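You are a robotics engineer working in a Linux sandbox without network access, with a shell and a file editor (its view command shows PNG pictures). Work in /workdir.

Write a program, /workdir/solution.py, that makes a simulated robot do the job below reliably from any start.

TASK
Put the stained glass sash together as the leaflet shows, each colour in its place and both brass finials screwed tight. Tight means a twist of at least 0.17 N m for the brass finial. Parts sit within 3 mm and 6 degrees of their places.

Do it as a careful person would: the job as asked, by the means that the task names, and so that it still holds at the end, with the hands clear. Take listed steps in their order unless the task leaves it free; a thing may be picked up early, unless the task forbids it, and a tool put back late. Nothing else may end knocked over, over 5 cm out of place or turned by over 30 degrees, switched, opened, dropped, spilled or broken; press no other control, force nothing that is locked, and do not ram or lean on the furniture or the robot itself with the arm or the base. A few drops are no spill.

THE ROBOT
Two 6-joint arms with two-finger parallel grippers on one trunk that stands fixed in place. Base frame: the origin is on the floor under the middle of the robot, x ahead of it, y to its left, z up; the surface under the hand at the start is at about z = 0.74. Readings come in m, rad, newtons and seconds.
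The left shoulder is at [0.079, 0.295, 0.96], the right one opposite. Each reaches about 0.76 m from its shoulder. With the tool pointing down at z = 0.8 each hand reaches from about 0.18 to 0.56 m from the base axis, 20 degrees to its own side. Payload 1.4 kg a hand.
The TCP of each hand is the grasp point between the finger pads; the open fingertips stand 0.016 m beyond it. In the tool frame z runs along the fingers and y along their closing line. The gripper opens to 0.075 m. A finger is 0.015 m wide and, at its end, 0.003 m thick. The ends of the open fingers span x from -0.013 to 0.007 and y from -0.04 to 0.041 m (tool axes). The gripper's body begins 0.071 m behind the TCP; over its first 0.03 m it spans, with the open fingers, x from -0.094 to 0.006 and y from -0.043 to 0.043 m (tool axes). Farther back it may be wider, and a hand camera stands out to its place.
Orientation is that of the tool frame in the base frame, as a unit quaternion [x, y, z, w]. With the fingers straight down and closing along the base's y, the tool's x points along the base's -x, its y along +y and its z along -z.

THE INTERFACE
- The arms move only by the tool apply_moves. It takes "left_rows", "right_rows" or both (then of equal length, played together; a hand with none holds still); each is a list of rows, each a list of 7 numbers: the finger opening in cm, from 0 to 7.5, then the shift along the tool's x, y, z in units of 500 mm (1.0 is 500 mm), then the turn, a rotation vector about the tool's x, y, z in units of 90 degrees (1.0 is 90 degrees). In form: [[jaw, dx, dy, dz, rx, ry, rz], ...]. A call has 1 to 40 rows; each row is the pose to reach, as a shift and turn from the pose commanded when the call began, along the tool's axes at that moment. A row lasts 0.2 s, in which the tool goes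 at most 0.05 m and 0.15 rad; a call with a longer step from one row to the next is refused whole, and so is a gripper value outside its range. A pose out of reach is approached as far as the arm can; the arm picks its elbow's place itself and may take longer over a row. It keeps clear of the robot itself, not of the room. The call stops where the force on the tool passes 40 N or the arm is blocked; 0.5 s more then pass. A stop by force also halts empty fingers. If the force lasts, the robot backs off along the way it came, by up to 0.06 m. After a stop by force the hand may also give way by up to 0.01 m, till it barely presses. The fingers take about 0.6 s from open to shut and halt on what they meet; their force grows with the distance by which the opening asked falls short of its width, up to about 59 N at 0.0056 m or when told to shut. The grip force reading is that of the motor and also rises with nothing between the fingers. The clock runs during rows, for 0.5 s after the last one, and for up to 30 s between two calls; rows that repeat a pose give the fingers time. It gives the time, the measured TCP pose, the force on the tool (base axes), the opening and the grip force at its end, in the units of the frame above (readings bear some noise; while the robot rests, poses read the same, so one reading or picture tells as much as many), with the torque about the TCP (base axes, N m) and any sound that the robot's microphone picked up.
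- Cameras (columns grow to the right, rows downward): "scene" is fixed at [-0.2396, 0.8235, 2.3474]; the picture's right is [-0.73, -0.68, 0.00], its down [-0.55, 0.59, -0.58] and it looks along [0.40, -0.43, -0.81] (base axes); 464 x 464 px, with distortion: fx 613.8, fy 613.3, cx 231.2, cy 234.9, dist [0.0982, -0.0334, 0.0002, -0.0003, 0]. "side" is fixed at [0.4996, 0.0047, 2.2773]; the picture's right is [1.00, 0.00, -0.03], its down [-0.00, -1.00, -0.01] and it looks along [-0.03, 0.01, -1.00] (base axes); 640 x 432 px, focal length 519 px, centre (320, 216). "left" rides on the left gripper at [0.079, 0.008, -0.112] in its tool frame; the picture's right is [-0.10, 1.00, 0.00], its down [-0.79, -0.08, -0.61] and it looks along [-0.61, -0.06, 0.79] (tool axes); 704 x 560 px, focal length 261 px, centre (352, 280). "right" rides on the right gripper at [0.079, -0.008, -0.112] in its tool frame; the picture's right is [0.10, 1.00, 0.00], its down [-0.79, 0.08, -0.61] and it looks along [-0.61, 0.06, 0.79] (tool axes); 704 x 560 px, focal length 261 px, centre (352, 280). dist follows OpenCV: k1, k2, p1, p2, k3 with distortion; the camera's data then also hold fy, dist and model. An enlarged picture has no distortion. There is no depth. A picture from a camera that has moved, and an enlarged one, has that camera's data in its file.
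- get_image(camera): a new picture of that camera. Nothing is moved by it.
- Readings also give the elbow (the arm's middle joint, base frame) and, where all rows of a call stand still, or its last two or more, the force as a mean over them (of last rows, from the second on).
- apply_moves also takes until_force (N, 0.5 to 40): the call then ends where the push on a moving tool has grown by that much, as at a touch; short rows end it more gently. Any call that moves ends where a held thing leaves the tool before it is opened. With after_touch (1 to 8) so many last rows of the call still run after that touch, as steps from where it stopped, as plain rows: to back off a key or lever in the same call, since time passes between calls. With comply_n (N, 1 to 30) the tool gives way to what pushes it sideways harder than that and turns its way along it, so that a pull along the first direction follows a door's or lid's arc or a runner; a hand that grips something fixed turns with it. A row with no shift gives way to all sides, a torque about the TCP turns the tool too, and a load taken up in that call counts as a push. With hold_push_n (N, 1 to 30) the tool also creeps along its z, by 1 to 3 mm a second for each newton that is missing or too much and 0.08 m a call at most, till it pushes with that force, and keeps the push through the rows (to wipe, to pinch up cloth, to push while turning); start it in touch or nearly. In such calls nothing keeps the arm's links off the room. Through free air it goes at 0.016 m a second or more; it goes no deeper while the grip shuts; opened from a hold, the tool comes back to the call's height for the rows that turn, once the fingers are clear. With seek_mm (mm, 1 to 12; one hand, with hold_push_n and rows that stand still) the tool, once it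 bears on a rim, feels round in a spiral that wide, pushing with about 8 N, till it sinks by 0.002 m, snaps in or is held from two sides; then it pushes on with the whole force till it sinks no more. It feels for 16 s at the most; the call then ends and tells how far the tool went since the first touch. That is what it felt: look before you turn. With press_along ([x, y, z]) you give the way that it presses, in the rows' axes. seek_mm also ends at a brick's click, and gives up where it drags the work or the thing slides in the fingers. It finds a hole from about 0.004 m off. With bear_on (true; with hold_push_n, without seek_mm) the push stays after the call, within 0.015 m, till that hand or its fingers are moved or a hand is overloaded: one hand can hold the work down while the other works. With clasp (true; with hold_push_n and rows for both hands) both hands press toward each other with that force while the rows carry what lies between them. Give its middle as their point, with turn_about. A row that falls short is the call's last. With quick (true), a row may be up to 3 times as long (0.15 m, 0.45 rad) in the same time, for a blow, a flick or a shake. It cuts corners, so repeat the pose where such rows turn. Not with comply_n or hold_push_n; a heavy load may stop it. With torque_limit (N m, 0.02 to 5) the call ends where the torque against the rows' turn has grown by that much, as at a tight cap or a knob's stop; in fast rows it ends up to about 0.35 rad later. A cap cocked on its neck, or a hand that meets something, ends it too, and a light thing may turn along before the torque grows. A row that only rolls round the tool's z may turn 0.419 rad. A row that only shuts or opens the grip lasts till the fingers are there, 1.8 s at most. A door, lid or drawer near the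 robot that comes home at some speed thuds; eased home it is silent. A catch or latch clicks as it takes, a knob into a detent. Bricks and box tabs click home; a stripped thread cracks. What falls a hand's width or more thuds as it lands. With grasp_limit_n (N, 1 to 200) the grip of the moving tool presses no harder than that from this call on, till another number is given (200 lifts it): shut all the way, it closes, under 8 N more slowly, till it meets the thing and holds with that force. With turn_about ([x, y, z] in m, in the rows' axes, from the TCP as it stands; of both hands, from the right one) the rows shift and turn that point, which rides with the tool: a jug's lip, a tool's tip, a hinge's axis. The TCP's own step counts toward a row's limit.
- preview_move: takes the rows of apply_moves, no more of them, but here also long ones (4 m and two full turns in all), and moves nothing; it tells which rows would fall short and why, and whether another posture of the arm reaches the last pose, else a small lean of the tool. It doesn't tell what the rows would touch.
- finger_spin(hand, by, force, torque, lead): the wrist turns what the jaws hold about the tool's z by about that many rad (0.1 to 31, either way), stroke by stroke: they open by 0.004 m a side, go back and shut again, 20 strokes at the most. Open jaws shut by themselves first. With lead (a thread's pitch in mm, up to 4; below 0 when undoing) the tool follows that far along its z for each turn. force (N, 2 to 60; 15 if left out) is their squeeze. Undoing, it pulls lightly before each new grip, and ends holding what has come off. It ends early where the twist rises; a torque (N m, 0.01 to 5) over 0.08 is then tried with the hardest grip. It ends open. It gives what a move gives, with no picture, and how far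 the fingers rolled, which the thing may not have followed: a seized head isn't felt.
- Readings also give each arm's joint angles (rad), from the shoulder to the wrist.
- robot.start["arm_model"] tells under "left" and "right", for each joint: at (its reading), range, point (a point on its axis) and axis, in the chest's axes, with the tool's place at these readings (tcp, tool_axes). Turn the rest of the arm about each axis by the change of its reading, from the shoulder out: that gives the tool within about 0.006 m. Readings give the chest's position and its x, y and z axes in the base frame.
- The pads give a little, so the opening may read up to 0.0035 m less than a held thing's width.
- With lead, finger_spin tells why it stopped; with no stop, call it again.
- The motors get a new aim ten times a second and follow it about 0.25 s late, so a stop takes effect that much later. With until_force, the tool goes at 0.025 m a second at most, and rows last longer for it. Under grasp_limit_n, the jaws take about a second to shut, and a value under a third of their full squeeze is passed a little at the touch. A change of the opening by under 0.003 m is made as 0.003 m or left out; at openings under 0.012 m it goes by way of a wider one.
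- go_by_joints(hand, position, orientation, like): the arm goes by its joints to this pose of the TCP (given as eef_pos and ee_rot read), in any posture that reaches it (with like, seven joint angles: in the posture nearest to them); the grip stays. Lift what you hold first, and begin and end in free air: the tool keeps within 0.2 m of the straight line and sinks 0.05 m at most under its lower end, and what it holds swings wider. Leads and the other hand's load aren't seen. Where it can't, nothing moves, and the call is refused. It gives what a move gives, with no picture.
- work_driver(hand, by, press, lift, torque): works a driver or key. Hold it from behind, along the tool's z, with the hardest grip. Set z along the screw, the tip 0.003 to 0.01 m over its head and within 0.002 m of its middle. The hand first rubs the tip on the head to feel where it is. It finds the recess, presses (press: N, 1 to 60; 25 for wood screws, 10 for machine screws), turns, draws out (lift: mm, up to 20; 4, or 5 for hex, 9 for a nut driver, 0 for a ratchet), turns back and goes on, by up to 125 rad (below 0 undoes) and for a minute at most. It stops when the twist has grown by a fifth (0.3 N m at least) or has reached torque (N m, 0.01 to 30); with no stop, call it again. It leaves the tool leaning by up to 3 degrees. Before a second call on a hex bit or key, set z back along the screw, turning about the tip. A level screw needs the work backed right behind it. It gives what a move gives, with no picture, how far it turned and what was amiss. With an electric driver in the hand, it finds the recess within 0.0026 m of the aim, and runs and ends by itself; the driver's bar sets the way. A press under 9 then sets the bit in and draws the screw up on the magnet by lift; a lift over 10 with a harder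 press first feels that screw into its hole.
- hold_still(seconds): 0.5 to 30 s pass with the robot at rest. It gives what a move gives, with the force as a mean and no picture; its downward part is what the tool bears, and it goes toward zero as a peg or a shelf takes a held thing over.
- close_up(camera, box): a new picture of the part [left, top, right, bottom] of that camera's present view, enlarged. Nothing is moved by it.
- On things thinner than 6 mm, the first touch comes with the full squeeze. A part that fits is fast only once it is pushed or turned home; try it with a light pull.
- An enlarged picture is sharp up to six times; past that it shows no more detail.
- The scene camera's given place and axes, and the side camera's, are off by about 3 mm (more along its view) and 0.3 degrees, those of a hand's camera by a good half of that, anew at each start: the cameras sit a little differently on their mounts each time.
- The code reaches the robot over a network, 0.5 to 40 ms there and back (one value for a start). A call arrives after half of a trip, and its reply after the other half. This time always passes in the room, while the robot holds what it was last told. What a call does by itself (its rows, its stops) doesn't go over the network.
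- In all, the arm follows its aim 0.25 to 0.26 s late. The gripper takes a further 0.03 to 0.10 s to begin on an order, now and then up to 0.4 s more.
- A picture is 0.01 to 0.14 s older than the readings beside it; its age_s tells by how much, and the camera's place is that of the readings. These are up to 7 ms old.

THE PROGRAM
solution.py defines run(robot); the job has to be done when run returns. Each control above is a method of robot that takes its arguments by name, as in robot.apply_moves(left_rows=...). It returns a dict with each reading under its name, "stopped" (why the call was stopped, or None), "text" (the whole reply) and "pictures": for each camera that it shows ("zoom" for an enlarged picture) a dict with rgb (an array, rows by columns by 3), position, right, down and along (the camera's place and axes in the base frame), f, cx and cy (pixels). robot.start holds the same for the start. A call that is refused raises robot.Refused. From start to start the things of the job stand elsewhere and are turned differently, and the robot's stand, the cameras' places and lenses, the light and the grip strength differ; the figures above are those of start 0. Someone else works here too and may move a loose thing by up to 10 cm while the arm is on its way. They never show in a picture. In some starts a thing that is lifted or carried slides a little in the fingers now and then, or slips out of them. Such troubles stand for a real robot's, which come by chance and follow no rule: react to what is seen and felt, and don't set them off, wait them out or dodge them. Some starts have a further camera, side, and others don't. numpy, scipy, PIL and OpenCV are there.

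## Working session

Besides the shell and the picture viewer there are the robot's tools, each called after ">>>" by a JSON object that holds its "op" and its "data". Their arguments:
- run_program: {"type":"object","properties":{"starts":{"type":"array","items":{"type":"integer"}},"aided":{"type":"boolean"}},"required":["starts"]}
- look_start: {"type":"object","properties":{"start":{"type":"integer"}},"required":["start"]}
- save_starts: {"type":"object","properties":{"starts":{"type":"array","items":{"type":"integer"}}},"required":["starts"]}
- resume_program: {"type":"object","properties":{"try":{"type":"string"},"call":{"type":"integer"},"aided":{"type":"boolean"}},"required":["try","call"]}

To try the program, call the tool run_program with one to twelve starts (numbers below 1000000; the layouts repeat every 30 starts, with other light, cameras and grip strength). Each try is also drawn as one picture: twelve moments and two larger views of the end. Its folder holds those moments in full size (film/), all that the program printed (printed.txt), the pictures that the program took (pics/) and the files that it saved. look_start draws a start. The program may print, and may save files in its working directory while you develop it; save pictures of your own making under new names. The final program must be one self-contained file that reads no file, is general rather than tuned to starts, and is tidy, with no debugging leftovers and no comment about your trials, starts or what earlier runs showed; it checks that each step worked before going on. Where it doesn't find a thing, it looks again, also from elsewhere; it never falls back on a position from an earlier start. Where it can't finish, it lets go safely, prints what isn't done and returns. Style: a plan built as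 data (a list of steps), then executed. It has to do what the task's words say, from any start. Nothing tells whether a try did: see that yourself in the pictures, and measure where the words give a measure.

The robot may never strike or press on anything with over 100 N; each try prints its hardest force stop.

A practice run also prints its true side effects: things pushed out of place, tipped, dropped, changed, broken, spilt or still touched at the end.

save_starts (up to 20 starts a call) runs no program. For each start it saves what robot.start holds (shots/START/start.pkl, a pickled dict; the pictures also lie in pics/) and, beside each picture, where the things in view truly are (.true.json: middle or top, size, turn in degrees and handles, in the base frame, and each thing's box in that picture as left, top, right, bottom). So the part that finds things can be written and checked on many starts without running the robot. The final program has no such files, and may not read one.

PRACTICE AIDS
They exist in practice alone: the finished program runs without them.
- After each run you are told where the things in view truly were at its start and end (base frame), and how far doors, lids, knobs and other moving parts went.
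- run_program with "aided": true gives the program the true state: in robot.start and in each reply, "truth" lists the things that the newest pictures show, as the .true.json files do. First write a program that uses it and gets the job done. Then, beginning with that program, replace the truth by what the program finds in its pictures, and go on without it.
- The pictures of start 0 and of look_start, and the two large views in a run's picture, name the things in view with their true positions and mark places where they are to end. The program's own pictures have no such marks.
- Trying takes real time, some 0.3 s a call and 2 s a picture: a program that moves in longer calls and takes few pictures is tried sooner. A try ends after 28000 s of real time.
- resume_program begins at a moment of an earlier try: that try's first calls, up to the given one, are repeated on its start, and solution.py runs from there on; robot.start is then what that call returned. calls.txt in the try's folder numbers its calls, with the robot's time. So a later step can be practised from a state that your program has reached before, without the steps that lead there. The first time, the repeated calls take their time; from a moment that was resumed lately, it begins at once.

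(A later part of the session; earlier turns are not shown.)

```bash
cd /workdir && cat src/f_search.py src/g_grasps.py src/h_hands.py
```

```text
# ---------------------------------------------------------------------------------------------------------------------
# Searching. Pixels are sorted by their hue, as log(red / green) and log(blue / green) less those of the table; a group of
# parts is then tried at many poses against the pixels that no known body explains.

HUES = np.array([[TABLE, 0, 0], [TABLE, 0.08, -0.07], [PAPER, 0.22, -0.14], [PAPER, 0.34, -0.27], [WOOD, 0.52, -0.46],
                 [WOOD, 0.66, -0.62], [BRASS, 0.18, -0.4], [BRASS, 0.22, -0.6], [BRASS, 0.38, -0.66], [BRASS, 0.5, -0.98],
                 [YELLOW, 0.53, -1.35], [RED, 1.35, -0.2], [GREEN, -0.6, -0.65], [BLUE, -0.15, 0.45]])
FINIAL_LYING = shift([-9 * MM, 0, 12.3 * MM]) @ turn(Y, np.pi / 2)
RESTS = {"finial": [FINIAL_LYING, np.eye(4)],
         "cross bar": [np.eye(4), shift([0, 7 * MM, 10 * MM]) @ turn(X, np.pi / 2)],
         "head rail": [np.eye(4), shift([0, 10 * MM, 15 * MM]) @ turn(X, np.pi / 2)],
         "upright": [shift([-85 * MM, 0, 10 * MM]) @ turn(Y, np.pi / 2), shift([0, 85 * MM, 12 * MM]) @ turn(X, np.pi / 2)],
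         **{colour + " pane": [shift([0, 32 * MM, 2 * MM]) @ turn(X, np.pi / 2)] for colour in GLASS}}
CONTENTS = {"rack": [("blue pane", shift([0, k * RACK_PITCH * MM, 6 * MM])) for k in (-1, 0, 1)],
            "block": [("upright", shift([0, s * 35 * MM, 6 * MM])) for s in (-1, 1)]}
SPOTS = grid(np.arange(0.1, 1.2, 0.01), np.arange(-1, 1, 0.01), [TABLE_Z]).reshape(110, 200, 3)


def rest_of(kind, T):
    """The way of lying or standing that is nearest to a pose."""
    rest = max(RESTS.get(kind, [np.eye(4)]), key=lambda rest: abs(rest[2, :3] @ T[2, :3]))
    return turn(X, np.pi * (rest[2, :3] @ T[2, :3] < 0)) @ rest


def at_rest(kind, T):
    """The pose in which a body comes to rest on the table when it is let go at T."""
    rest = rest_of(kind, T)
    T = T @ inverse(rest)
    yaw = np.arctan2(T[1, 0] - T[0, 1], T[0, 0] + T[1, 1])
    T = shift([*T[:2, 3], 0]) @ turn(Z, yaw % np.pi if kind == "frame" else yaw) @ rest
    return shift((TABLE_Z - apply(T, SHAPES[kind].box)[:, 2].min()) * Z) @ T


def log_colours(view):
    logs = np.log(cv2.blur(view.rgb, (3, 3)) + np.float32(8))
    return logs - logs[..., [1]] * [1, 0, 1]


def at_points(view, image, points, outside):
    """What an image of a view holds at points of the room."""
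    pixels, depths = view.project(points)
    column, row = np.moveaxis(np.clip(np.rint(pixels), 0, view.size - 1).astype(int), -1, 0)
    return np.where(view.shows(pixels, depths), image[row, column], outside)


def table_colour(view):
    points = grid(np.arange(0.3, 0.6, 0.01), np.arange(-0.5, 0.5, 0.01), [TABLE_Z])
    colours = np.column_stack([at_points(view, channel, points, np.nan) for channel in np.moveaxis(log_colours(view), -1, 0)])
    colours = colours[~np.isnan(colours[:, 0])]
    return np.median(colours[np.argsort(colours[:, 0] - colours[:, 2])[:len(colours) // 2]], axis=0)


def materials_in(view):
    """The material of each pixel. What is grey and dark may be the robot, and so may hide anything."""
    colours = log_colours(view) - view.camera.table_colour
    labels = HUES[cdist(colours[..., ::2].reshape(-1, 2), HUES[:, 1:]).argmin(axis=1), 0].astype(np.uint8).reshape(colours.shape[:2])
    return np.where((labels == PAPER) & (colours[..., 1] < 0.15), np.uint8(UNKNOWN), labels)


def silhouette(view, parts):
    """The pixels that some solids, each with its pose, cover."""
    covered = np.zeros(view.size[::-1], np.uint8)
    for solids, T in parts:
        for hull in solids.hulls:
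            pixels, depths = view.project(apply(T, hull.points))
            if depths.min() > 0.03:
                cv2.fillConvexPoly(covered, cv2.convexHull(np.rint(pixels).astype(np.int32)), 1)
    return covered


def unexplained(view, labels, scene):
    """The materials of the pixels, with those of the known parts blanked out; glass before a wooden part stays."""
    poses, size = scene.poses(scene.all("leaflet")), 2 * int(view.f / 130) + 1
    for wooden, kept in ((True, [TABLE, *GLASS.values()]), (False, [TABLE])):
        covered = silhouette(view, [(body.shape.rough, T) for body, T in poses.items() if (body.shape.material == WOOD) == wooden])
        labels = np.where((cv2.dilate(covered, np.ones((size, size))) > 0) & ~np.isin(labels, kept), np.uint8(UNKNOWN), labels)
    return labels


def leaning(kind, T, eye):
    """Poses that look from the eye much like the flat pose T, but with one side or both lying on something low."""
    shape, flat = SHAPES[kind], T @ inverse(rest_of(kind, T))
    middle, sizes = apply(T, [shape.centre])[0], np.ptp(apply(rest_of(kind, T), shape.box), axis=0)
    tilts = [(turn(flat[:3, axis], side * np.arcsin(rise / sizes[1 - axis])), rise / 2)
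             for axis in (0, 1) for side in (-1, 1) for rise in (0.01, 0.024) if sizes[1 - axis] > 0.05]
    return [shift(middle + (eye - middle) * rise / (eye - middle)[2]) @ tilt @ shift(-middle) @ T for tilt, rise in [*tilts, (np.eye(4), 0.02)]]


def largest_patch(marks):
    """The spots of SPOTS that make up the largest solid patch of the marked ones."""
    _, pieces, sizes, _ = cv2.connectedComponentsWithStats(cv2.morphologyEx(np.uint8(marks), cv2.MORPH_OPEN, np.ones((4, 4))))
    return SPOTS[pieces == 1 + np.argmax([*sizes[1:, -1], 0])]


class Template:
    """Points in a body at rest and in those it carries, which should show their materials, and points round it, which shouldn't."""

    def __init__(self, group, rest):
        self.group, self.rest, self.material = group, rest, group[0].shape.material
        parts = [(body.shape, rest @ inverse(group[0].pose()) @ body.pose()) for body in group]
        self.inner = [(shape.material, apply(T, shape.inner)) for shape, T in parts]
        self.corners = np.vstack([apply(T, shape.box) for shape, T in parts])
        foot = bounding_box(self.corners[:8])[[0, 2, 6, 4]] * [1, 1, 0]
        self.radius = np.linalg.norm(np.ptp(foot, axis=0)) / 2
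        foot += np.sign(foot - foot.mean(axis=0)) * 0.014
        self.ring = np.vstack([along(a, b, self.radius / 3) for a, b in zip(foot, np.roll(foot, 1, axis=0))])

    def scores(self, view, maps, spots, yaws):
        """How well the pixels bear out each pose, by spot and yaw; 1 at best."""
        def mean(material, points):
            turned = apply(turn(Z, yaws), points)
            return np.vstack([at_points(view, maps[material], some[:, None, None] + turned, 0).mean(axis=-1)
                              for some in np.array_split(spots, 1 + len(spots) * turned.size // 1000000)])

        inside = np.mean([mean(material, points) for material, points in self.inner], axis=0)
        return (inside - 0.7 * mean(PAPER, self.ring)) * np.minimum(1, mean(TABLE, self.ring) / 0.4)

    def search(self, scene, view, labels):
        """The best few poses on the table, each with its score."""
        labels = unexplained(view, labels, scene)
        maps = {TABLE: labels == TABLE, PAPER: np.isin(labels, (self.material, PAPER))}
        for material, _ in self.inner:
            matching = np.isin(labels, [BRASS, *GLASS.values()] if material in GLASS.values() else material)
            maps[material] = cv2.GaussianBlur(np.where(matching, 1, -1.0 * np.isin(labels, (TABLE, PAPER))), (0, 0), 1)
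        step, size = max(self.radius / 14, 4 * MM), int(view.f * self.radius) | 1
        spots, yaws = grid(np.arange(0.15, 0.95, step), np.arange(-0.8, 0.8, step), [TABLE_Z]), np.arange(0, 2 * np.pi, step / self.radius)
        near = np.min([cv2.dilate(np.uint8(maps[material] > 0.3), np.ones((size, size))) for material in (self.material, TABLE)], axis=0)
        spots = spots[(at_points(view, near, spots + 0.01 * Z, 0) > 0) & (scene.inside_table(spots) > self.radius ** 2 * 2)]
        scores = self.scores(view, maps, spots, yaws) if len(spots) else np.zeros(1)
        found = []
        while len(found) < 4 and scores.max() > 0.1:
            k, j = np.unravel_index(scores.argmax(), scores.shape)
            fine_spots, fine_yaws = spots[k] + step / 3 * grid(range(-3, 4), range(-3, 4), [0]), yaws[j] + np.linspace(-1, 1, 7) * step / self.radius
            fine = self.scores(view, maps, fine_spots, fine_yaws)
            best = np.unravel_index(fine.argmax(), fine.shape)
            found.append((fine[best], shift(fine_spots[best[0]]) @ turn(Z, fine_yaws[best[1]])))
            scores[np.linalg.norm(spots - spots[k], axis=1) < max(0.025, self.radius / 4)] = 0
        return found

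    def refined(self, scene, view, labels, T):
        """For a small part in a close view, the pose near T whose silhouette covers most of what isn't table."""
        labels = unexplained(view, labels, scene)
        evidence = np.select([labels == self.material, labels == TABLE], [1, -1], 0.1).astype(np.float32)
        shape, best = self.group[0].shape, (0, T)
        for P in T @ turn(Z, np.arange(0, 360, 10) * DEG):
            drawn = silhouette(view, [(shape, P @ self.rest)])
            x, y, w, h = cv2.boundingRect(drawn)
            if drawn.any():
                _, score, _, (left, top) = cv2.minMaxLoc(cv2.matchTemplate(evidence, np.float32(drawn[y:y + h, x:x + w]), cv2.TM_CCORR))
                rays = view.rays(view.project(P[None, :3, 3])[0] + [[0, 0], [left - x, top - y]])
                way = np.diff(rays / rays[:, 2:] * (TABLE_Z - view.camera.pose()[2, 3]), axis=0)[0]
                if score > best[0] and np.linalg.norm(way) < 0.03:
                    best = score, shift(way) @ P
        return best[1]


def glass_of(view, labels, T):
    """The kind of the pane that stands at T."""
    seen = at_points(view, labels, apply(T, grid(np.linspace(-0.03, 0.03, 15), [0], np.linspace(0.04, 0.06, 6))), UNKNOWN)
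    return max(GLASS, key=lambda colour: np.sum(seen == GLASS[colour])) + " pane"


# ---------------------------------------------------------------------------------------------------------------------
# Grasps: poses of the tool in a part's axes. A rough grasp isn't square to the part; it serves only to fetch it nearer.

Grasps = namedtuple("Grasps", "poses points widths openings costs rough")
FINGERTIP, PADS = np.array([1.5, 0, 16]) * MM, np.zeros(3)
MASSES = {"frame": 0.38, "rail": 0.11, "upright": 0.04, "finial": 0.07, "bar": 0.01, "pane": 0.05, "block": 0.11}


def grasp_family(width, points, tilts, yaws=(0, 180), leans=(0,), best_tilt=0, by=FINGERTIP, cost=0.0, rough_opening=None,
                 axes=np.eye(4)):
    """Grasps that bring the tool's point 'by' to one of the points (mm); a tilt turns the fingers away from the camera."""
    angles = grid(yaws, tilts, leans)
    point, (yaw, tilt, lean) = np.repeat(points, len(angles), axis=0), np.tile(angles.T, len(points))
    poses = shift(point * MM) @ turn(Z, yaw * DEG) @ turn(X, lean * DEG) @ turn(Y, np.pi - tilt * DEG) @ shift(-by)
    each = np.ones(len(poses))
    return Grasps(inverse(axes) @ poses, apply(inverse(axes), point * MM), width * MM * each, min((rough_opening or width + 16) * MM, OPEN) * each,
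                  cost + ((tilt - best_tilt) / 45) ** 2 + (lean / 12) ** 2, each * bool(rough_opening) > 0)


def joined(*families):
    return Grasps(*map(np.concatenate, zip(*families)))


def chosen(grasps, which):
    return Grasps(*(field[which] for field in grasps))


def askew(angle):
    return angle, -angle, 180 + angle, 180 - angle


def make_grasps():
    stiles, shaft, tilts = grid((-134.5, 134.5), [0], (70, 105, 140)), grid([0], [0], (75, 95, 115, 135)), np.arange(-30, 51, 5)
    slots, lying = (-RACK_PITCH, 0, RACK_PITCH), dict(by=FINGERTIP / 2, axes=FINIAL_LYING)
    upright, lying_upright = (joined(grasp_family(24, shaft, angles, best_tilt=best, by=by),
                                     grasp_family(20, shaft, angles, (90, 270), best_tilt=best, by=by, cost=0.1))
                              for angles, best, by in ((np.arange(-55, 56, 10), 25, PADS), (np.arange(60, 131, 10), 80, 0.75 * FINGERTIP)))
    by_the_ends = [grasp_family(65.7, [[0, -8, 7], [0, -8.5, 10]], (-50, -36, 36, 44, 50, 52, 54, 55, 68), (90, 270), cost=5, rough_opening=75,
                                axes=turn(Z, yaw)) for yaw in (0, np.pi)]
    pane = grasp_family(4, grid(np.arange(-24, 25, 3), [0], [54]), np.arange(-15, 41, 5), best_tilt=10)
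    by_the_edges = [grasp_family(64, grid((-28, 0, 28), [0], [0.8 + 6.5 * abs(np.sin(tilt * DEG))]), [tilt], axes=RESTS["red pane"][0])
                    for tilt in tilts]
    return {
        "upright": upright, "lying upright": lying_upright,
        "cross bar": joined(grasp_family(20, grid(np.arange(-18, 19, 6), [0], [7.5]), tilts, best_tilt=10),
                            grasp_family(20, [[0, 0, 7.5]], tilts[2::2], leans=(-17, -9, 9, 17), cost=1, rough_opening=33),
                            grasp_family(20, [[0, 0, 7.5]], tilts[6::2], askew(20), (-9, 0, 9), cost=2, rough_opening=46),
                            grasp_family(20, [[0, 0, 7]], tilts[6::2], askew(40), cost=4, rough_opening=66),
                            grasp_family(20, grid((-26, 26), [0], [9]), (-35, -25, 35, 45, 50, 53), cost=2, rough_opening=36),
                            grasp_family(14, [[0, 0, 8]], tilts, rough_opening=30, axes=RESTS["cross bar"][1]), *by_the_ends),
        "block": grasp_family(60, grid([0], (-30, 0, 30), [10]), np.arange(-20, 41, 10), (90, 270)),
        "head rail": grasp_family(30, grid(np.arange(-90, 91, 15), [0], [6]), np.arange(-20, 41, 10)),
        "finial": joined(grasp_family(24, [[0, 0, 4]], [0], np.arange(0, 360, 30)),
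                         grasp_family(24, [[0, 0, 9]], (-20, 20, 30, 40), np.arange(0, 360, 30), by=FINGERTIP / 2),
                         grasp_family(24, [[-1.5, 0, 15]], tilts, **lying),
                         grasp_family(24, [[-1.5, 0, 15]], tilts, askew(15), cost=1, rough_opening=44, **lying),
                         grasp_family(24, [[-1.5, 0, 15]], tilts, askew(30), cost=2, rough_opening=46, **lying),
                         grasp_family(32, [[7, 0, 15]], tilts, (90, 270) + askew(75), cost=3, rough_opening=52, **lying)),
        "frame": joined(grasp_family(40, grid(np.arange(-30, 31, 15), [0], [13]), np.arange(-10, 31, 10)),
                        grasp_family(27, stiles, np.arange(-10, 71, 10), (90, 270), best_tilt=30, by=PADS, cost=0.5),
                        grasp_family(24, stiles, np.arange(0, 71, 10), best_tilt=30, by=PADS, cost=3)),
        "rack": grasp_family(19.8, grid((-20, 0, 20), slots, [11]), np.arange(-20, 31, 10), leans=(-8, -4, 0, 4, 8)),
        "hooked pane": grasp_family(16, grid([0], slots, [56]), (0, 10), leans=(-30, -22, -14, 14, 22, 30), rough_opening=34),
        "pane's corner": grasp_family(4, grid((-22, 22), [0], [48]), (-60, -52, -45, -38, -30, 30, 38, 45, 52, 60)),
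        "lying pane": joined(*by_the_edges), **{name + " pane": pane for name in GLASS}}


GRASPS = make_grasps()
FINIAL_GRASP = GRASPS["finial"].poses[0]


def posture_costs(q):
    """Grows near the ends of the joints; infinite for postures out of reach."""
    tight = np.maximum(0, [0.75 - q[..., 2], 4 * (q[..., 3] - 1.42), np.abs(q[..., 5]) - 1.75])
    return np.nan_to_num(2 * tight.sum(axis=0), nan=np.inf, posinf=np.inf)


# ---------------------------------------------------------------------------------------------------------------------
# Looking and moving about.

REST = np.array([-0.6, -0.1, 1.3, 1.45, np.pi / 2, 0])
TRAVEL_PACE = 0.042


class Lost(Trouble):
    def __init__(self, body):
        super().__init__(f"the {body} isn't where it was")
        self.body = body


def corners(*bodies):
    return np.vstack([apply(body.pose(), body.shape.box) for body in bodies])


def unsettle(body, mm):
    """Allows that a body has shifted by about so many mm: between the fingers, with its holder, or on the table."""
    if isinstance(body.carrier, Arm):
        body.loosen(doubt([mm, 0.1 * mm, mm], [0.2 * mm, 1.2 * mm, 0.2 * mm]), inverse(body.relative()))
    elif body.carrier:
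        body.loosen(doubt([0.3, 0.2, 0.1], 0.2) * max(1, mm))
        unsettle(body.carrier, mm)
    else:
        body.loosen(table_doubt(body.pose(), mm, min(mm * 0.05 / body.shape.radius, 30)))


class Hands:
    def __init__(self, robot):
        self.robot, self.scene = robot, Scene(robot)
        self.arms = self.scene.arms

    def picture(self, camera, points=None, border=0.02):
        """A view from a camera, enlarged to the points and a border round them."""
        whole = camera.whole
        corner, size = np.zeros(2), whole.size
        if points is not None:
            pixels, depths = whole.project(points)
            reach = border * whole.f / max(depths.min(), 0.05)
            low, high = np.clip([pixels.min(axis=0) - reach, pixels.max(axis=0) + reach], 0, whole.size)
            size = whole.size * np.clip(np.max((high - low) / whole.size), 1 / 6, 1)
            corner = np.clip((low + high - size) / 2, 0, whole.size - size)
        if size[0] > 0.8 * whole.size[0] and camera.carrier:
            reply, name = self.robot.get_image(camera=camera.kind), camera.kind
        else:
            reply, name = self.robot.close_up(camera=camera.kind, box=np.r_[corner, corner + size].astype(int).tolist()), "zoom"
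        return View(reply["pictures"][name], camera)

    def locate(self, bodies, arms, spots=None, leeway=0.7, needed=1.0):
        """Looks at bodies, or at spots of them, and corrects the model. They are expected to have shifted by a leeway (mm);
        failing that, farther, or the cameras aren't quite where they seem, or what is held has slid down in the fingers.
        The first body has to be seen; the others may lie out of sight."""
        scene, first = self.scene, bodies[0]
        views = [self.picture(arm.camera, spot) for arm in arms for spot in spots or [corners(*bodies)]]
        slips = np.arange(6 * MM, min(0.045, 0.6 * first.shape.radius), 6 * MM) if isinstance(first.carrier, Arm) else []
        before, tried = scene.save(), []
        for mm, astray, slip in [(leeway, [], 0), (4, [], 0), (leeway, arms, 0), (11, [], 0), *[(4, [], slip) for slip in slips]]:
            if slip:
                first.local = shift(slip * unit(first.carrier.pose()[2, :3] * [-1, 0, -1])) @ first.local
            for body in bodies:
                unsettle(body, mm)
            for arm in astray:
                arm.mistrust()
            supports = fit(scene, views, scene.bodies)
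            shares = [certainty(supports, body) if body in supports or body is first else 2.1 for body in bodies]
            merit = np.mean(shares) + 2 * np.mean(list(supports.values()) or [0]) - 0.1 * min(len(tried), 3) - 0.2 * bool(astray)
            tried.append((merit - 9 * (min(shares) < needed), shares, scene.save()))
            scene.restore(before)
            if min(shares) > 2 and np.median(list(supports.values())) > SEEN_WELL:
                break
        _, shares, after = max(tried, key=lambda result: result[0])
        if min(shares) < needed:
            raise Lost(bodies[np.argmin(shares)])
        scene.restore(after)

    def travel(self, arm, goal, alone=False):
        """Goes to a posture through free air; the other arm makes way if it has to."""
        other = arm.other
        if np.isnan(goal).any():
            raise Trouble(f"the {arm} can't reach that far")
        if np.abs(goal - arm.q).max() < 0.02:
            return
        if arm.astray:
            arm.resume()
        way = np.linspace(arm.q, goal, 8)[1:]
        if not alone and arm_gaps(arm, way, other.balls()).min() < ARMS_APART + 0.045 and not self.scene.held(other):
            try:
                self.travel(other, REST, alone=True)
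            except NoWay:
                self.travel(arm, REST, alone=True)
                self.travel(other, REST, alone=True)
        arm.follow(find_path(self.scene, arm, goal), TRAVEL_PACE)

    def withdraw(self, arm, way):
        """Backs an open hand off in a straight line till nothing is between its fingers."""
        tools = shift(np.arange(0.02, 0.15, 0.01)[:, None] * way) @ arm.pose()
        q = arm.solve(tools, margin=0.4)
        reached = ~np.isnan(q).any(axis=1)
        if reached.any():
            clear = hand_gaps(arm, q[reached], 0, self.scene.poses()) > 0.015
            arm.glide(tools[reached][clear.argmax() if clear.any() else -1])

    def watch(self, arm, points, busy=(), along=None, distances=(0.25, 0.3, 0.35, 0.42)):
        """Brings a hand's camera to where it sees the points, best along a line, clear of the other arm's busy postures."""
        scene, other, target = self.scene, arm.other, points.mean(axis=0)
        heading, dip, distance, roll, aside = grid(np.arange(0, 360, 15) * DEG, np.array([15, 30, 45, 60, 80]) * DEG, distances,
                                                   (-0.9, -0.45, 0, 0.45, 0.9), (0, 15 * DEG)).T
        eyes = shift(target) @ turn(Z, heading) @ turn(Y, np.pi / 2 + dip) @ shift(-distance[:, None] * Z)
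        q = arm.solve(eyes @ turn(Z, roll) @ turn(Y, aside) @ shift(-arm.camera.local[:3, 3]), margin=1.5)
        q = np.vstack([q[~np.isnan(q).any(axis=1)], arm.q])
        cameras = arm.links(q)[:, 6] @ arm.camera.local
        sights = apply(inverse(cameras), [target])[:, 0]
        costs = 3 * np.linalg.norm(sights, axis=1) + 0.15 * np.linalg.norm(q - arm.q, axis=1) + 0.2 * np.any(q != arm.q, axis=1)
        costs[(unit(sights) @ unit(np.array([0, -0.45, 1])) < 0.93) | (sights[:, 2] < 0.8 * min(distances) - 0.03)] = np.inf
        if along is not None:
            costs += 2 * (1 - (unit(target - cameras[:, :3, 3]) @ along) ** 2)
        hiding, standing, barred = other.balls(), scene.poses(), 0
        balls = np.vstack([hiding, *[other.balls(posture) for posture in busy if not np.isnan(posture).any()]])
        for k in np.argsort(costs)[:np.isfinite(costs).sum()]:
            eye = cameras[k, :3, 3]
            if (np.mean(ball_hits(eye, points - eye, hiding) > 1) > 0.7 and arm_gaps(arm, q[k][None], balls)[0] > ARMS_APART + 0.005
                    and hand_gaps(arm, q[k][None], arm.width, standing)[0] > 0.02):
                with contextlib.suppress(NoWay):
                    self.travel(arm, q[k], alone=True)
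                    return [arm]
                barred += 1
                if barred > 2:
                    break
        return []
```

```bash
cd /workdir && cat src/i_plan.py
```

```text
# ---------------------------------------------------------------------------------------------------------------------
# The steps of the leaflet. A part's seat lies at x along the frame and z above the table. The other numbers are heights
# over the seat: at 'entry' the part first meets the frame, at 'inside' it can't catch on anything any more, and from
# 'fall' on it may be let go, where the wedge-shaped fingers can't follow it down between the uprights. All in mm.
# A finial's seat is the start of its thread.

Step = namedtuple("Step", "kind x z entry inside fall")
RAIL_SURFACE, THREAD = STILE_TOP + 20, 5.8
STEPS = [
    *[Step("upright", x, 9, 17, 9, 0) for x in (-MORTISE_X, MORTISE_X)],
    *[Step(colour + " pane", x, 26, 137, 129, 48) for colour, x in (("blue", BAY_X), ("red", 0), ("blue", -BAY_X))],
    *[Step("cross bar", x, 86.7, 76.3, 68, 30) for x in (-BAY_X, 0, BAY_X)],
    *[Step(colour + " pane", x, 97.4, 65.6, 58, 0) for colour, x in (("yellow", BAY_X), ("green", 0), ("yellow", -BAY_X))],
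    Step("head rail", 0, STILE_TOP, 32, 3.5, 0),
    *[Step("finial", x, RAIL_SURFACE + THREAD, 6.2, 2.7, 0) for x in (-STUD_X, STUD_X)],
]
SHELVING = Step("any part", 0, 0, 16, 7, 0)


def seat_of(step, height=0.0):
    return shift([step.x * MM, 0, step.z * MM + height])


def twists_of(kind):
    """The turns about the upright axis that leave a part as it is."""
    return turn(Z, np.arange(0, 360, 15 if kind == "finial" else 180) * DEG)


# ---------------------------------------------------------------------------------------------------------------------
# Planning, on tables of poses: which hand takes a part and how, and what has to be moved first to bring it in reach.

Carry = namedtuple("Carry", "body arm grasp goal cost holder", defaults=[None])
Placed = namedtuple("Placed", "shape name")
LEAST_GAPS = np.array([2.5, 2.5, 1, -0.5]) * MM
LEVEL_LOADS, FIXTURES = ("frame", "rack"), ("rack", "block", "leaflet")
ON_ITS_SIDE = shift(38 * MM * Z) @ turn(Z, [0, 0, np.pi, np.pi]) @ turn(Y, 2 * [np.pi / 2, -np.pi / 2]) @ shift(-32 * MM * Z)
SHELVES = {"upright": "block", **{name + " pane": "rack" for name in GLASS}}


def on_its_side(part, T):
    return SHELVES.get(part.kind) == "rack" and abs(T[2, 0]) > 0.9


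def ways_to_raise(part, T):
    """The grasps for a fallen part and its stances in a slot. A pane can be pinched off the table only by its long edges,
    and so comes to stand on a short one; from there it can be turned by a corner."""
    if part.kind == "upright":
        return GRASPS["lying upright"], twists_of(part.kind)
    return (GRASPS["pane's corner"], twists_of(part.kind)) if on_its_side(part, T) else (GRASPS["lying pane"], ON_ITS_SIDE)


def slides(body, grasp):
    """Whether a load is slid over the table, as the grasp couldn't hold it level."""
    return body.kind in LEVEL_LOADS and grasp.widths < 0.025


def arrives(move, site):
    return np.allclose(move.goal[:3, 3], site[:3, 3])


def ways_to_lay(kind, T):
    """The rests in which a part may be set down. A cross bar on its side can be turned far enough to fall flat."""
    rest = rest_of(kind, T)
    if kind == "cross bar" and abs(rest[2, 2]) < 0.5:
        return [turn(X, 15 * DEG * rest[2, 1]), rest]
    return [rest]


def lift_of(body):
    return 0.024 if isinstance(body.carrier, Body) else 0.008


def riders(standing, body):
    """A body and what it carries, as far as the plan hasn't taken that off."""
    return [b for b, T in standing.items() if b is body or isinstance(b, Body) and b.rides_on(body)
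            and np.allclose(inverse(standing[body]) @ T, inverse(body.pose()) @ b.pose(), atol=0.01)]


def moved(standing, body, T):
    """The poses after a body has been put at T, along with what it carries."""
    return {**standing, **{b: T @ inverse(standing[body]) @ standing[b] for b in riders(standing, body)}}


def without(standing, *bodies):
    gone = [b for body in bodies for b in riders(standing, body)]
    return {b: T for b, T in standing.items() if b not in gone}


def swept(body, start, goal):
    """The room that a body needs to slide from one pose to another."""
    return {Placed(body.shape, (body, k)): T for k, T in enumerate(between(start, goal, 5))}


def elbow_room(body, T):
    """The room that a hand needs round a small part."""
    return {Placed(SHAPES["rack"], (body, k)): shift([*T[:2, 3], TABLE_Z]) @ turn(Z, k * np.pi / 2) for k in (0, 1)}


def is_near(body, standing, others, distance):
    return gaps(apply(standing[body], body.shape.skin)[None], 0, others)[0] < distance


def built_before(step):
    """The frame and the parts that are in it when a step begins, in the frame's axes."""
    return {Placed(SHAPES["frame"], None): np.eye(4), **{Placed(SHAPES[s.kind], s): seat_of(s) for s in STEPS[:STEPS.index(step)]}}


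def lowest_heights(step, grasps, opening):
    """For each grasp (in the seat's axes), how near to the seat the hand can bring the part; infinite if not near enough."""
    heights = np.r_[np.arange(0, step.fall + 1, 2), np.linspace(step.fall + 8, step.entry + 20, 3)] * MM
    built, hand = built_before(step), hand_balls(opening)
    free = np.ones(len(grasps), bool)
    lowest = np.full(len(grasps), np.inf)
    for height in heights[::-1]:
        free[free] = gaps(apply(seat_of(step, height) @ grasps[free], hand[:, :3]), hand[:, 3], built) > 1.5 * MM
        lowest[free & (height <= step.fall * MM)] = height
    return lowest


def stroke_angles(arm, seat):
    """The longest clockwise run of angles, 200 degrees at the most, at which a hand can hold a finial on its stud."""
    angles = np.arange(360, -360, -5) * DEG
    q = arm.solve(seat @ shift([[-THREAD * MM * Z], [0.03 * Z]]) @ turn(Z, angles) @ FINIAL_GRASP)
    able = np.flatnonzero(np.isfinite(posture_costs(q)).all(axis=0))
    run = max(np.split(able, np.flatnonzero(np.diff(able) > 1) + 1), key=len)
    spare = max(0, len(run) - 41) // 2
    return angles[run[spare:len(run) - spare]]


class Planner:
    """Its variety is raised after a failure, so that other ways get their turn; its least gap is lowered where it finds no way."""

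    def __init__(self, scene, frame):
        self.scene, self.frame, self.falls, self.seats, self.site = scene, frame, {}, {}, np.eye(4)
        self.random, self.variety, self.least_gap = np.random.default_rng(0), 0.0, LEAST_GAPS[0]

    def reach_costs(self, arm, T, grasps, standing, lift, costs, enough):
        """Adds to each grasp's cost that of taking or leaving a body at T, and of lifting it from there. The cheapest grasps are
        checked till enough of them are found free; the cost of all others is infinite."""
        tools, checked = T @ grasps.poses, np.full(len(costs), np.inf)
        able = np.flatnonzero(np.isfinite(costs) & (tools[:, 2, 2] < -0.3))
        out = way_out(tools[able])
        q = arm.solve(shift(np.array([0 * out, 0.02 * out, 0.045 * out, 0 * out + lift * Z])) @ tools[able])
        costs = costs[able] + posture_costs(q).max(axis=0)
        order = np.argsort(costs)[:np.isfinite(costs).sum()]
        for k in np.split(order, range(enough, len(order), 30)):
            for postures in (q[:1], q[1:]):
                if len(k):
                    openings = np.tile(grasps.openings[able[k]], len(postures))
                    gap = hand_gaps(arm, postures[:, k].reshape(-1, 6), openings, standing, 2 * MM).reshape(-1, len(k)).min(axis=0)
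                    costs[k] += 150 * np.maximum(0, 6 * MM - gap)
                    k = k[gap > self.least_gap]
            checked[able[k]] = costs[k]
            if np.isfinite(checked).sum() >= enough:
                break
        return checked

    def taking_costs(self, arm, body, grasps, standing, costs, enough):
        costs = costs + self.random.uniform(0, self.variety, len(costs))
        return self.reach_costs(arm, standing[body], grasps, standing, lift_of(body), costs, enough)

    def seat_costs(self, arm, step, site):
        """The cost of each twist and grasp of the part for setting it into the frame at that site."""
        grasps = GRASPS[step.kind]
        poses, square = twists_of(step.kind)[:, None] @ grasps.poses, ~grasps.rough
        if step not in self.falls:
            self.falls[step] = np.full(poses.shape[:2], np.inf)
            falls = lowest_heights(step, poses[:, square].reshape(-1, 4, 4), grasps.widths[square].max() + 4 * MM)
            self.falls[step][:, square] = falls.reshape(len(poses), -1)
        if not np.array_equal(site, self.site):
            self.site, self.seats = site, {}
        if (arm, step) not in self.seats:
            liking = {"head rail": 15 * np.abs(grasps.points[:, 0]), "upright": 8 * grasps.points[:, 2], "finial": grasps.poses[:, 2, 2] + 1}
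            costs = grasps.costs + liking.get(step.kind, 0) + 80 * self.falls[step]
            able = np.isfinite(costs)
            heights = np.array([self.falls[step][able], np.full(able.sum(), (step.entry + 22) * MM)])
            q = arm.solve(site @ shift(heights[..., None] * Z) @ seat_of(step) @ poses[able], margin=1.3)
            costs[able] += posture_costs(q).max(axis=0) + 0.1 * np.nan_to_num(np.abs(q[0, :, 4] - np.pi / 2))
            self.seats[arm, step] = costs
        return self.seats[arm, step]

    def fitting(self, step, part, standing):
        """The best way to take a part and set it into the frame, or None."""
        site, grasps, twists, ways = standing[self.frame], GRASPS[part.kind], twists_of(part.kind), []
        for arm in self.scene.arms:
            costs = self.seat_costs(arm, step, site)
            least = costs.min(axis=0)
            costs = costs + self.taking_costs(arm, part, grasps, standing, least, 4) - np.where(np.isfinite(least), least, 0)
            twist, k = np.unravel_index(np.argsort(costs, axis=None)[:min(16, np.isfinite(costs).sum())], costs.shape)
            if len(k):
                q = arm.solve(site @ seat_of(step, step.entry * MM) @ twists[twist] @ grasps.poses[k], margin=0)
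                free = hand_gaps(arm, q, grasps.widths[k], without(standing, part)) > 0
                ways += [Carry(part, arm, chosen(grasps, j), seat_of(step) @ twists[i], costs[i, j], self.frame)
                         for i, j in zip(twist[free], k[free])]
        return min(ways, key=lambda way: way.cost, default=None)

    def level_path(self, arm, body, grasp, standing, goal):
        """Poses along which a heavy body can be carried level to the goal, or None."""
        start, others = standing[body], without(standing, body)
        load, step, share = load_points(self.scene, body), as_twist(inverse(start) @ goal), np.linspace(0, 1, 25)
        leads = (1, 2, 0.5) if abs(step[5]) > 0.3 else (1,)
        for height, lead in itertools.product((0.001,) if slides(body, grasp) else (0.008, 0.045, 0.07, 0.1), leads):
            poses = shift(height * Z) @ start @ shift(np.outer(share, step[:3])) @ turn(Z, share ** lead * step[5])
            q = arm.solve(poses @ grasp.poses)
            if np.isnan(q).any() or np.abs(np.diff(q, axis=0)).max() > 0.5:
                continue
            room = np.minimum(gaps(apply(poses, load), 0, others), hand_gaps(arm, q, grasp.widths, others, 0.02))
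            if np.all(room > np.minimum(0.012, np.minimum(room[0] + 0.03 * share, room[-1] + 0.03 * share[::-1]) - 3 * MM)):
                return poses
        return None

    def carrying(self, body, standing, goals, worth=lambda goal: 0, grasps=None, enough=1):
        """The best way to carry a body to one of the first few goals that will do; worth(goal) is the cost of leaving it there."""
        grasps, takes, found = grasps or GRASPS[body.kind], [], []
        for arm in self.scene.arms:
            costs = self.taking_costs(arm, body, grasps, standing, grasps.costs, 40)
            able = np.flatnonzero(np.isfinite(costs))
            if len(able) and len(goals):
                q = arm.solve(goals[:, None] @ grasps.poses[able[::1 + len(able) * len(goals) // 8000]])
                takes.append((arm, costs, np.isfinite(posture_costs(q)).any(axis=1)))
        for k in np.flatnonzero(np.any([reach for _, _, reach in takes] or [[False]], axis=0))[:50]:
            after, ways = moved(standing, body, goals[k]), []
            for arm, costs, reach in takes:
                total = self.reach_costs(arm, goals[k], grasps, after, 0.02, costs, 6) if reach[k] else []
                ways += [Carry(body, arm, chosen(grasps, j), goals[k], total[j]) for j in np.flatnonzero(np.isfinite(total))]
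            further = worth(goals[k]) if ways else np.inf
            for way in sorted(ways, key=lambda way: way.cost)[:8] if np.isfinite(further) else []:
                if body.kind not in LEVEL_LOADS or self.level_path(way.arm, body, way.grasp, standing, way.goal) is not None:
                    found.append(way._replace(cost=way.cost + further))
                    break
            if len(found) >= enough:
                break
        return min(found, key=lambda way: way.cost, default=None)

    def free_places(self, body, rest, worlds):
        """Poses on the table that keep clear of everything in each of these worlds; the handier ones first."""
        spots = grid(np.arange(0.24, 0.62, 0.02), np.arange(-0.56, 0.57, 0.02), [TABLE_Z])
        goals = (shift(spots) @ turn(Z, self.random.uniform(0, 2 * np.pi, (4, len(spots))))).reshape(-1, 4, 4) @ rest
        points = apply(goals, body.shape.skin[::1 + len(body.shape.skin) // 30])
        goals[:, 2, 3] += TABLE_Z - points[..., 2].min(axis=1)
        points[..., 2] = TABLE_Z + 4 * MM
        room = np.min([gaps(points, 0.02, without(world, body)) + 0.02 for world in worlds], axis=0)
        reach = np.min([np.abs(np.linalg.norm(goals[:, :2, 3] - arm_base(hand)[:2], axis=1) - 0.37) for hand in SIDE], axis=0)
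        costs = 4 * reach - 20 * room + np.abs(goals[:, 1, 3]) + self.random.uniform(0, 0.4, len(goals))
        usable = np.flatnonzero((room > 0.022) & (self.scene.inside_table(points).min(axis=1) > 0.03))
        return goals[usable[np.argsort(costs[usable])]]

    def errand(self, step, part, now, later, reserved):
        """A move, to be made now, that brings a part nearer to being fitted when the table looks as it will later."""
        def fitted_from(goal):
            way = self.fitting(step, part, {**later, part: goal})
            return way.cost if way else np.inf

        def taken_from(goal):
            return min(self.taking_costs(arm, part, grasps, {**now, part: goal}, square_costs, 2).min() for arm in fitters)

        grasps = GRASPS[part.kind]
        square_costs = np.where(grasps.rough, np.inf, grasps.costs)
        fitters = [arm for arm in self.scene.arms if np.isfinite(self.seat_costs(arm, step, later[self.frame])).any()]
        for worlds, worth in (([now, {**later, **reserved}], fitted_from), ([now], taken_from)):
            for rest in ways_to_lay(part.kind, now[part]):
                goals = self.free_places(part, rest, worlds)
                near = [np.linalg.norm(goals[:, :2, 3] - arm_base(arm.hand)[:2], axis=1) < 0.53 for arm in fitters]
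                move = self.carrying(part, now, goals[np.any(near, axis=0)], lambda goal: worth(at_rest(part.kind, goal)), enough=3)
                if move:
                    return move
        return None

    def shelving(self, step, part, standing):
        """The best way to stand a fallen part in a free slot from which it can be fitted, or first turned; or None."""
        (grasps, stances), ways = ways_to_raise(part, standing[part]), []
        slots = [(holder, slot) for holder in self.scene.all(SHELVES[part.kind]) for _, slot in CONTENTS[holder.kind]
                 if gaps(apply(standing[holder] @ slot, [[0, 0, 0.03]])[None], 0, without(standing, part))[0] > 0]
        for arm in self.scene.arms:
            costs = self.taking_costs(arm, part, grasps, standing, grasps.costs, 60)
            for (holder, slot), stance in itertools.product(slots, stances) if np.isfinite(costs).any() else []:
                after = {**standing, part: standing[holder] @ slot @ stance}
                total = self.reach_costs(arm, after[part], grasps, after, 0.04, costs, 1)
                if np.isfinite(total).any():
                    ways.append((Carry(part, arm, chosen(grasps, total.argmin()), slot @ stance, total.min(), holder), after))
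        return next((way for way, after in sorted(ways, key=lambda pair: pair[0].cost)
                     if self.fitting(step, part, after) or on_its_side(part, after[part]) and self.shelving(step, part, after)), None)

    def raising(self, step, part, now):
        """A move for a pane or an upright that has fallen: it is stood in a slot, or first laid where that can be done."""
        def shelved_from(goal):
            way = self.shelving(step, part, {**now, part: goal})
            return way.cost if way else np.inf

        goals = self.free_places(part, rest_of(part.kind, now[part]), [now])
        return self.shelving(step, part, now) or self.carrying(part, now, goals, shelved_from, ways_to_raise(part, goals[0])[0])

    def station(self, rack, jobs, standing):
        """The nearest place for a rack from which its panes can be fitted with ease, or else the first few of them."""
        nearer, aside, yaw = grid(np.arange(0, 0.22, 0.01), np.arange(-0.09, 0.091, 0.015), (-0.25, 0, 0.25)).T
        order = np.argsort(np.hypot(nearer, 1.3 * aside) + 0.1 * np.abs(yaw))
        goals = (shift(np.column_stack([-nearer, aside, 0 * yaw])) @ standing[rack] @ turn(Z, yaw))[order]
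        points, start, others = apply(goals, rack.shape.skin[::4]), apply(standing[rack], rack.shape.skin[::4]), without(standing, rack)
        on_the_way = np.min([gaps(start + share * (points - start), 0, others) for share in (0.25, 0.5, 0.75)], axis=0)
        goals = goals[(gaps(points, 0, others) > 0.015) & (on_the_way > 0.012) & (self.scene.inside_table(points).min(axis=1) > 0.02)]
        easy = []
        for step, pane in jobs:
            able = {arm: np.isfinite(self.seat_costs(arm, step, standing[self.frame])).any(axis=0) for arm in self.scene.arms}
            easy.append(np.any([(posture_costs(arm.solve(goals[:, None] @ pane.relative() @ GRASPS[pane.kind].poses[k][::1 + k.sum() // 20]))
                                 < 0.1).any(axis=1) for arm, k in able.items()], axis=0))
        for count in range(len(jobs), 0, -1):
            for goal in goals[np.all(easy[:count], axis=0)][:60:2]:
                if all(self.fitting(step, pane, moved(standing, rack, goal)) for step, pane in jobs[:count]):
                    return goal
        return None

    def sliding(self, rack, standing, goals):
        """A way to slide a rack to one of the goals; where its cleats are out of reach, to draw it nearer by the top of a pane."""
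        hooks, T = GRASPS["hooked pane"], standing[rack]
        hooks = chosen(hooks, gaps(apply(T, hooks.points)[:, None], 0, standing) < 0)
        nearer = T @ shift(np.outer((0.07, 0.055, 0.04), -np.sign(T[0, 1]) * Y))
        nearer = nearer[gaps(apply(nearer, rack.shape.skin), 0, without(standing, rack)) > 0.01]
        far = goals[0, 0, 3] < T[0, 3] - 0.04
        return self.carrying(rack, standing, goals) or far and self.carrying(rack, standing, nearer, grasps=hooks)

    def jobs(self, steps, standing):
        """Gives each step its part: of a kind, the farther left a part stands, the farther left its seat."""
        parts = {}
        for kind in {step.kind for step in steps}:
            loose = sorted((body for body in self.scene.all(kind) if body.carrier is not self.frame), key=lambda b: standing[b][1, 3])
            parts.update(zip(sorted((step for step in steps if step.kind == kind), key=lambda step: step.x), loose))
        return [(step, parts[step]) for step in steps]

    def heavy_move(self, body, goal, now):
        """A way to bring a rack or the frame to its goal, or part of the way where no one grasp will do."""
        def clear(goals):
            return goals[gaps(apply(goals, body.shape.skin), 0, without(now, body)) > 8 * MM]

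        if not len(clear(goal[None])):
            return None
        if body is not self.frame:
            return self.sliding(body, now, goal[None])
        goals = goal @ twists_of("frame")[:1 + (len(riders(now, body)) == 1)]
        way = min(map(as_twist, inverse(now[body]) @ goals), key=lambda twist: abs(twist[5]))
        stages = now[body] @ [as_pose(way * np.repeat(shares, 3)) for shares in grid((0.7, 0.5, 0.3), (0.5, 0, 1))]
        return self.carrying(body, now, goals, enough=2) or np.linalg.norm(way[:3]) > 0.15 and self.carrying(body, now, clear(stages))

    def empty_blocks(self, standing):
        return [block for block in self.scene.all("block") if len(riders(standing, block)) == 1]

    def targets(self, site, jobs, now):
        """Where the frame and the racks have to go, as far as they aren't there, and the room to be kept free for that."""
        targets, reserved, bare = {}, {}, without(now, *[part for _, part in jobs if not part.carrier])
        if not np.allclose(site, now[self.frame]):
            targets[self.frame] = reserved[Placed(self.frame.shape, (self.frame, None))] = site
            way = self.heavy_move(self.frame, site, bare)
            if way and (slides(self.frame, way.grasp) or not arrives(way, site)):
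                reserved.update(swept(self.frame, now[self.frame], way.goal))
        bare = moved(bare, self.frame, site)
        for rack in self.scene.all("rack"):
            panes = [(step, pane) for step, pane in jobs if pane.carrier is rack and not on_its_side(pane, now[pane])]
            if all(self.fitting(step, pane, without(bare, *self.scene.all("block"))) for step, pane in panes):
                continue
            goal = self.station(rack, panes, bare)
            if self.empty_blocks(now) and (goal is None or not self.heavy_move(rack, goal, bare)):
                goal = self.station(rack, panes, without(bare, *self.empty_blocks(now)))
            if goal is not None:
                targets[rack] = goal
                reserved.update(swept(rack, now[rack], goal))
        return targets, reserved

    def next_move(self, site, jobs, now, targets, reserved, given_up):
        """The light things are moved first, while the middle of the table is free. One that can't be is given up
        till its neighbours have made room."""
        later = now
        for body, goal in targets.items():
            later = moved(later, body, goal)
        for block in self.empty_blocks(now):
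            if is_near(block, now, reserved, 0.012):
                return self.carrying(block, now, self.free_places(block, np.eye(4), [now, {**later, **reserved}]))
        for step, part in jobs:
            loose = part not in given_up and (not part.carrier or on_its_side(part, now[part]))
            if loose and (is_near(part, now, reserved, 0.014) or not self.fitting(step, part, later)):
                move = self.raising(step, part, now) if part.kind in SHELVES else self.errand(step, part, now, later, reserved)
                if not move:
                    given_up.add(part)
                    reserved.update(elbow_room(part, now[part]))
                return move or self.next_move(site, jobs, now, targets, reserved, given_up)
            later = {**later, part: site @ seat_of(step)}
        return next(filter(None, (self.heavy_move(body, goal, now) for body, goal in reversed(targets.items()))), None)

    def preparation(self, site, jobs, now):
        """The moves that make room and bring the parts in reach and the frame to the site, and the table after them."""
        (targets, reserved), moves, given_up = self.targets(site, jobs, now), [], set()
        while len(moves) < 16 and (move := self.next_move(site, jobs, now, targets, reserved, given_up)):
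            moves.append(move)
            goal = now[move.holder] @ move.goal if move.holder else at_rest(move.body.kind, move.goal)
            now = moved(now, move.body, site if arrives(move, site) and move.body is self.frame else goal)
            if move.body is self.frame and not arrives(move, site):
                targets, reserved = self.targets(site, jobs, now)
            elif move.body.kind != "rack" or not move.grasp.rough:
                targets.pop(move.body, None)
                reserved = {key: T for key, T in reserved.items() if key.name[0] is not move.body}
            given_up = {part for _, part in jobs if sum(other.body is part for other in moves) > 2}
        return moves, now

    def rehearse(self, site, jobs, now):
        """The moves to be made now for a site, and how many steps stay in doubt even if more is moved when their turn comes."""
        (moves, now), doubtful = self.preparation(site, jobs, now), 0
        if not np.allclose(site, now[self.frame]):
            return moves, len(jobs)
        for number, (step, part) in enumerate(jobs):
            if not self.fitting(step, part, now):
                now = self.preparation(site, jobs[number:], now)[1] if number else now
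                doubtful += 0.01 if self.fitting(step, part, now) else 1
            now = {**now, part: site @ seat_of(step)}
        return moves, doubtful

    def sites(self, standing):
        """Places for the frame, the most promising first."""
        x, y, yaw = grid(np.arange(0.33, 0.455, 0.01), np.arange(-0.1, 0.101, 0.0125), np.arange(70, 111, 10) * DEG).T
        sites = shift(np.column_stack([x, y, 0 * x + TABLE_Z])) @ turn(Z, yaw)
        points = apply(sites, self.frame.shape.skin[self.frame.shape.skin[:, 2] < 0.01][::2])
        costs = 12 * np.abs(x - 0.37) + 6 * np.abs(y) + 1.5 * np.abs(yaw - np.pi / 2)
        costs[self.scene.inside_table(points).min(axis=1) < 0.02] = np.inf
        for body, T in without(standing, self.frame).items():
            if body.carrier is None:
                room = gaps(points, 0.02, {body: T}) + 0.02
                costs += np.where(room < 0.012, np.inf, 30 * (0.05 - room)) if body.kind in FIXTURES else 0.4 * (room < 0.012) + 0.3 * (room < 0.035)
        tried = np.zeros((0, 3))
        for k in np.argsort(costs)[:np.isfinite(costs).sum()]:
            if np.all(np.linalg.norm((tried - [x[k], y[k], yaw[k]]) * [1, 1, 0.12], axis=1) > 0.024):
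                tried = np.vstack([tried, [x[k], y[k], yaw[k]]])
                yield sites[k]

    def serves(self, site, steps):
        """Whether the seats of these steps are in reach with the frame at that site, and the finials can be turned there."""
        arms = self.scene.arms
        return (all(any(len(stroke_angles(arm, site @ seat_of(step))) > 15 for arm in arms) for step in STEPS[-2:])
                and all(any(np.isfinite(self.seat_costs(arm, step, site)).any() for arm in arms) for step in steps))

    def best_preparation(self, steps, earlier_site):
        """A site for the frame, and the moves that make things ready for these steps there. The frame stays if it can."""
        now, plans, errors = self.scene.poses(), [], shift([[0, 0, 0], [0.005, 0.005, 0], [0.005, -0.005, 0]])
        sites = itertools.chain((site for site in (now[self.frame], earlier_site) if self.serves(site, steps)),
                                (site for site in self.sites(now) if all(self.serves(T, steps) for T in errors @ site)))
        for site in itertools.islice(sites, 8):
            moves, doubtful = self.rehearse(site, self.jobs(steps, now), now)
            plans.append((doubtful, site, moves))
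            if doubtful < 1:
                break
        if not plans:
            raise Trouble("there is no room for the frame")
        return min(plans, key=lambda plan: plan[0])[1:]
```

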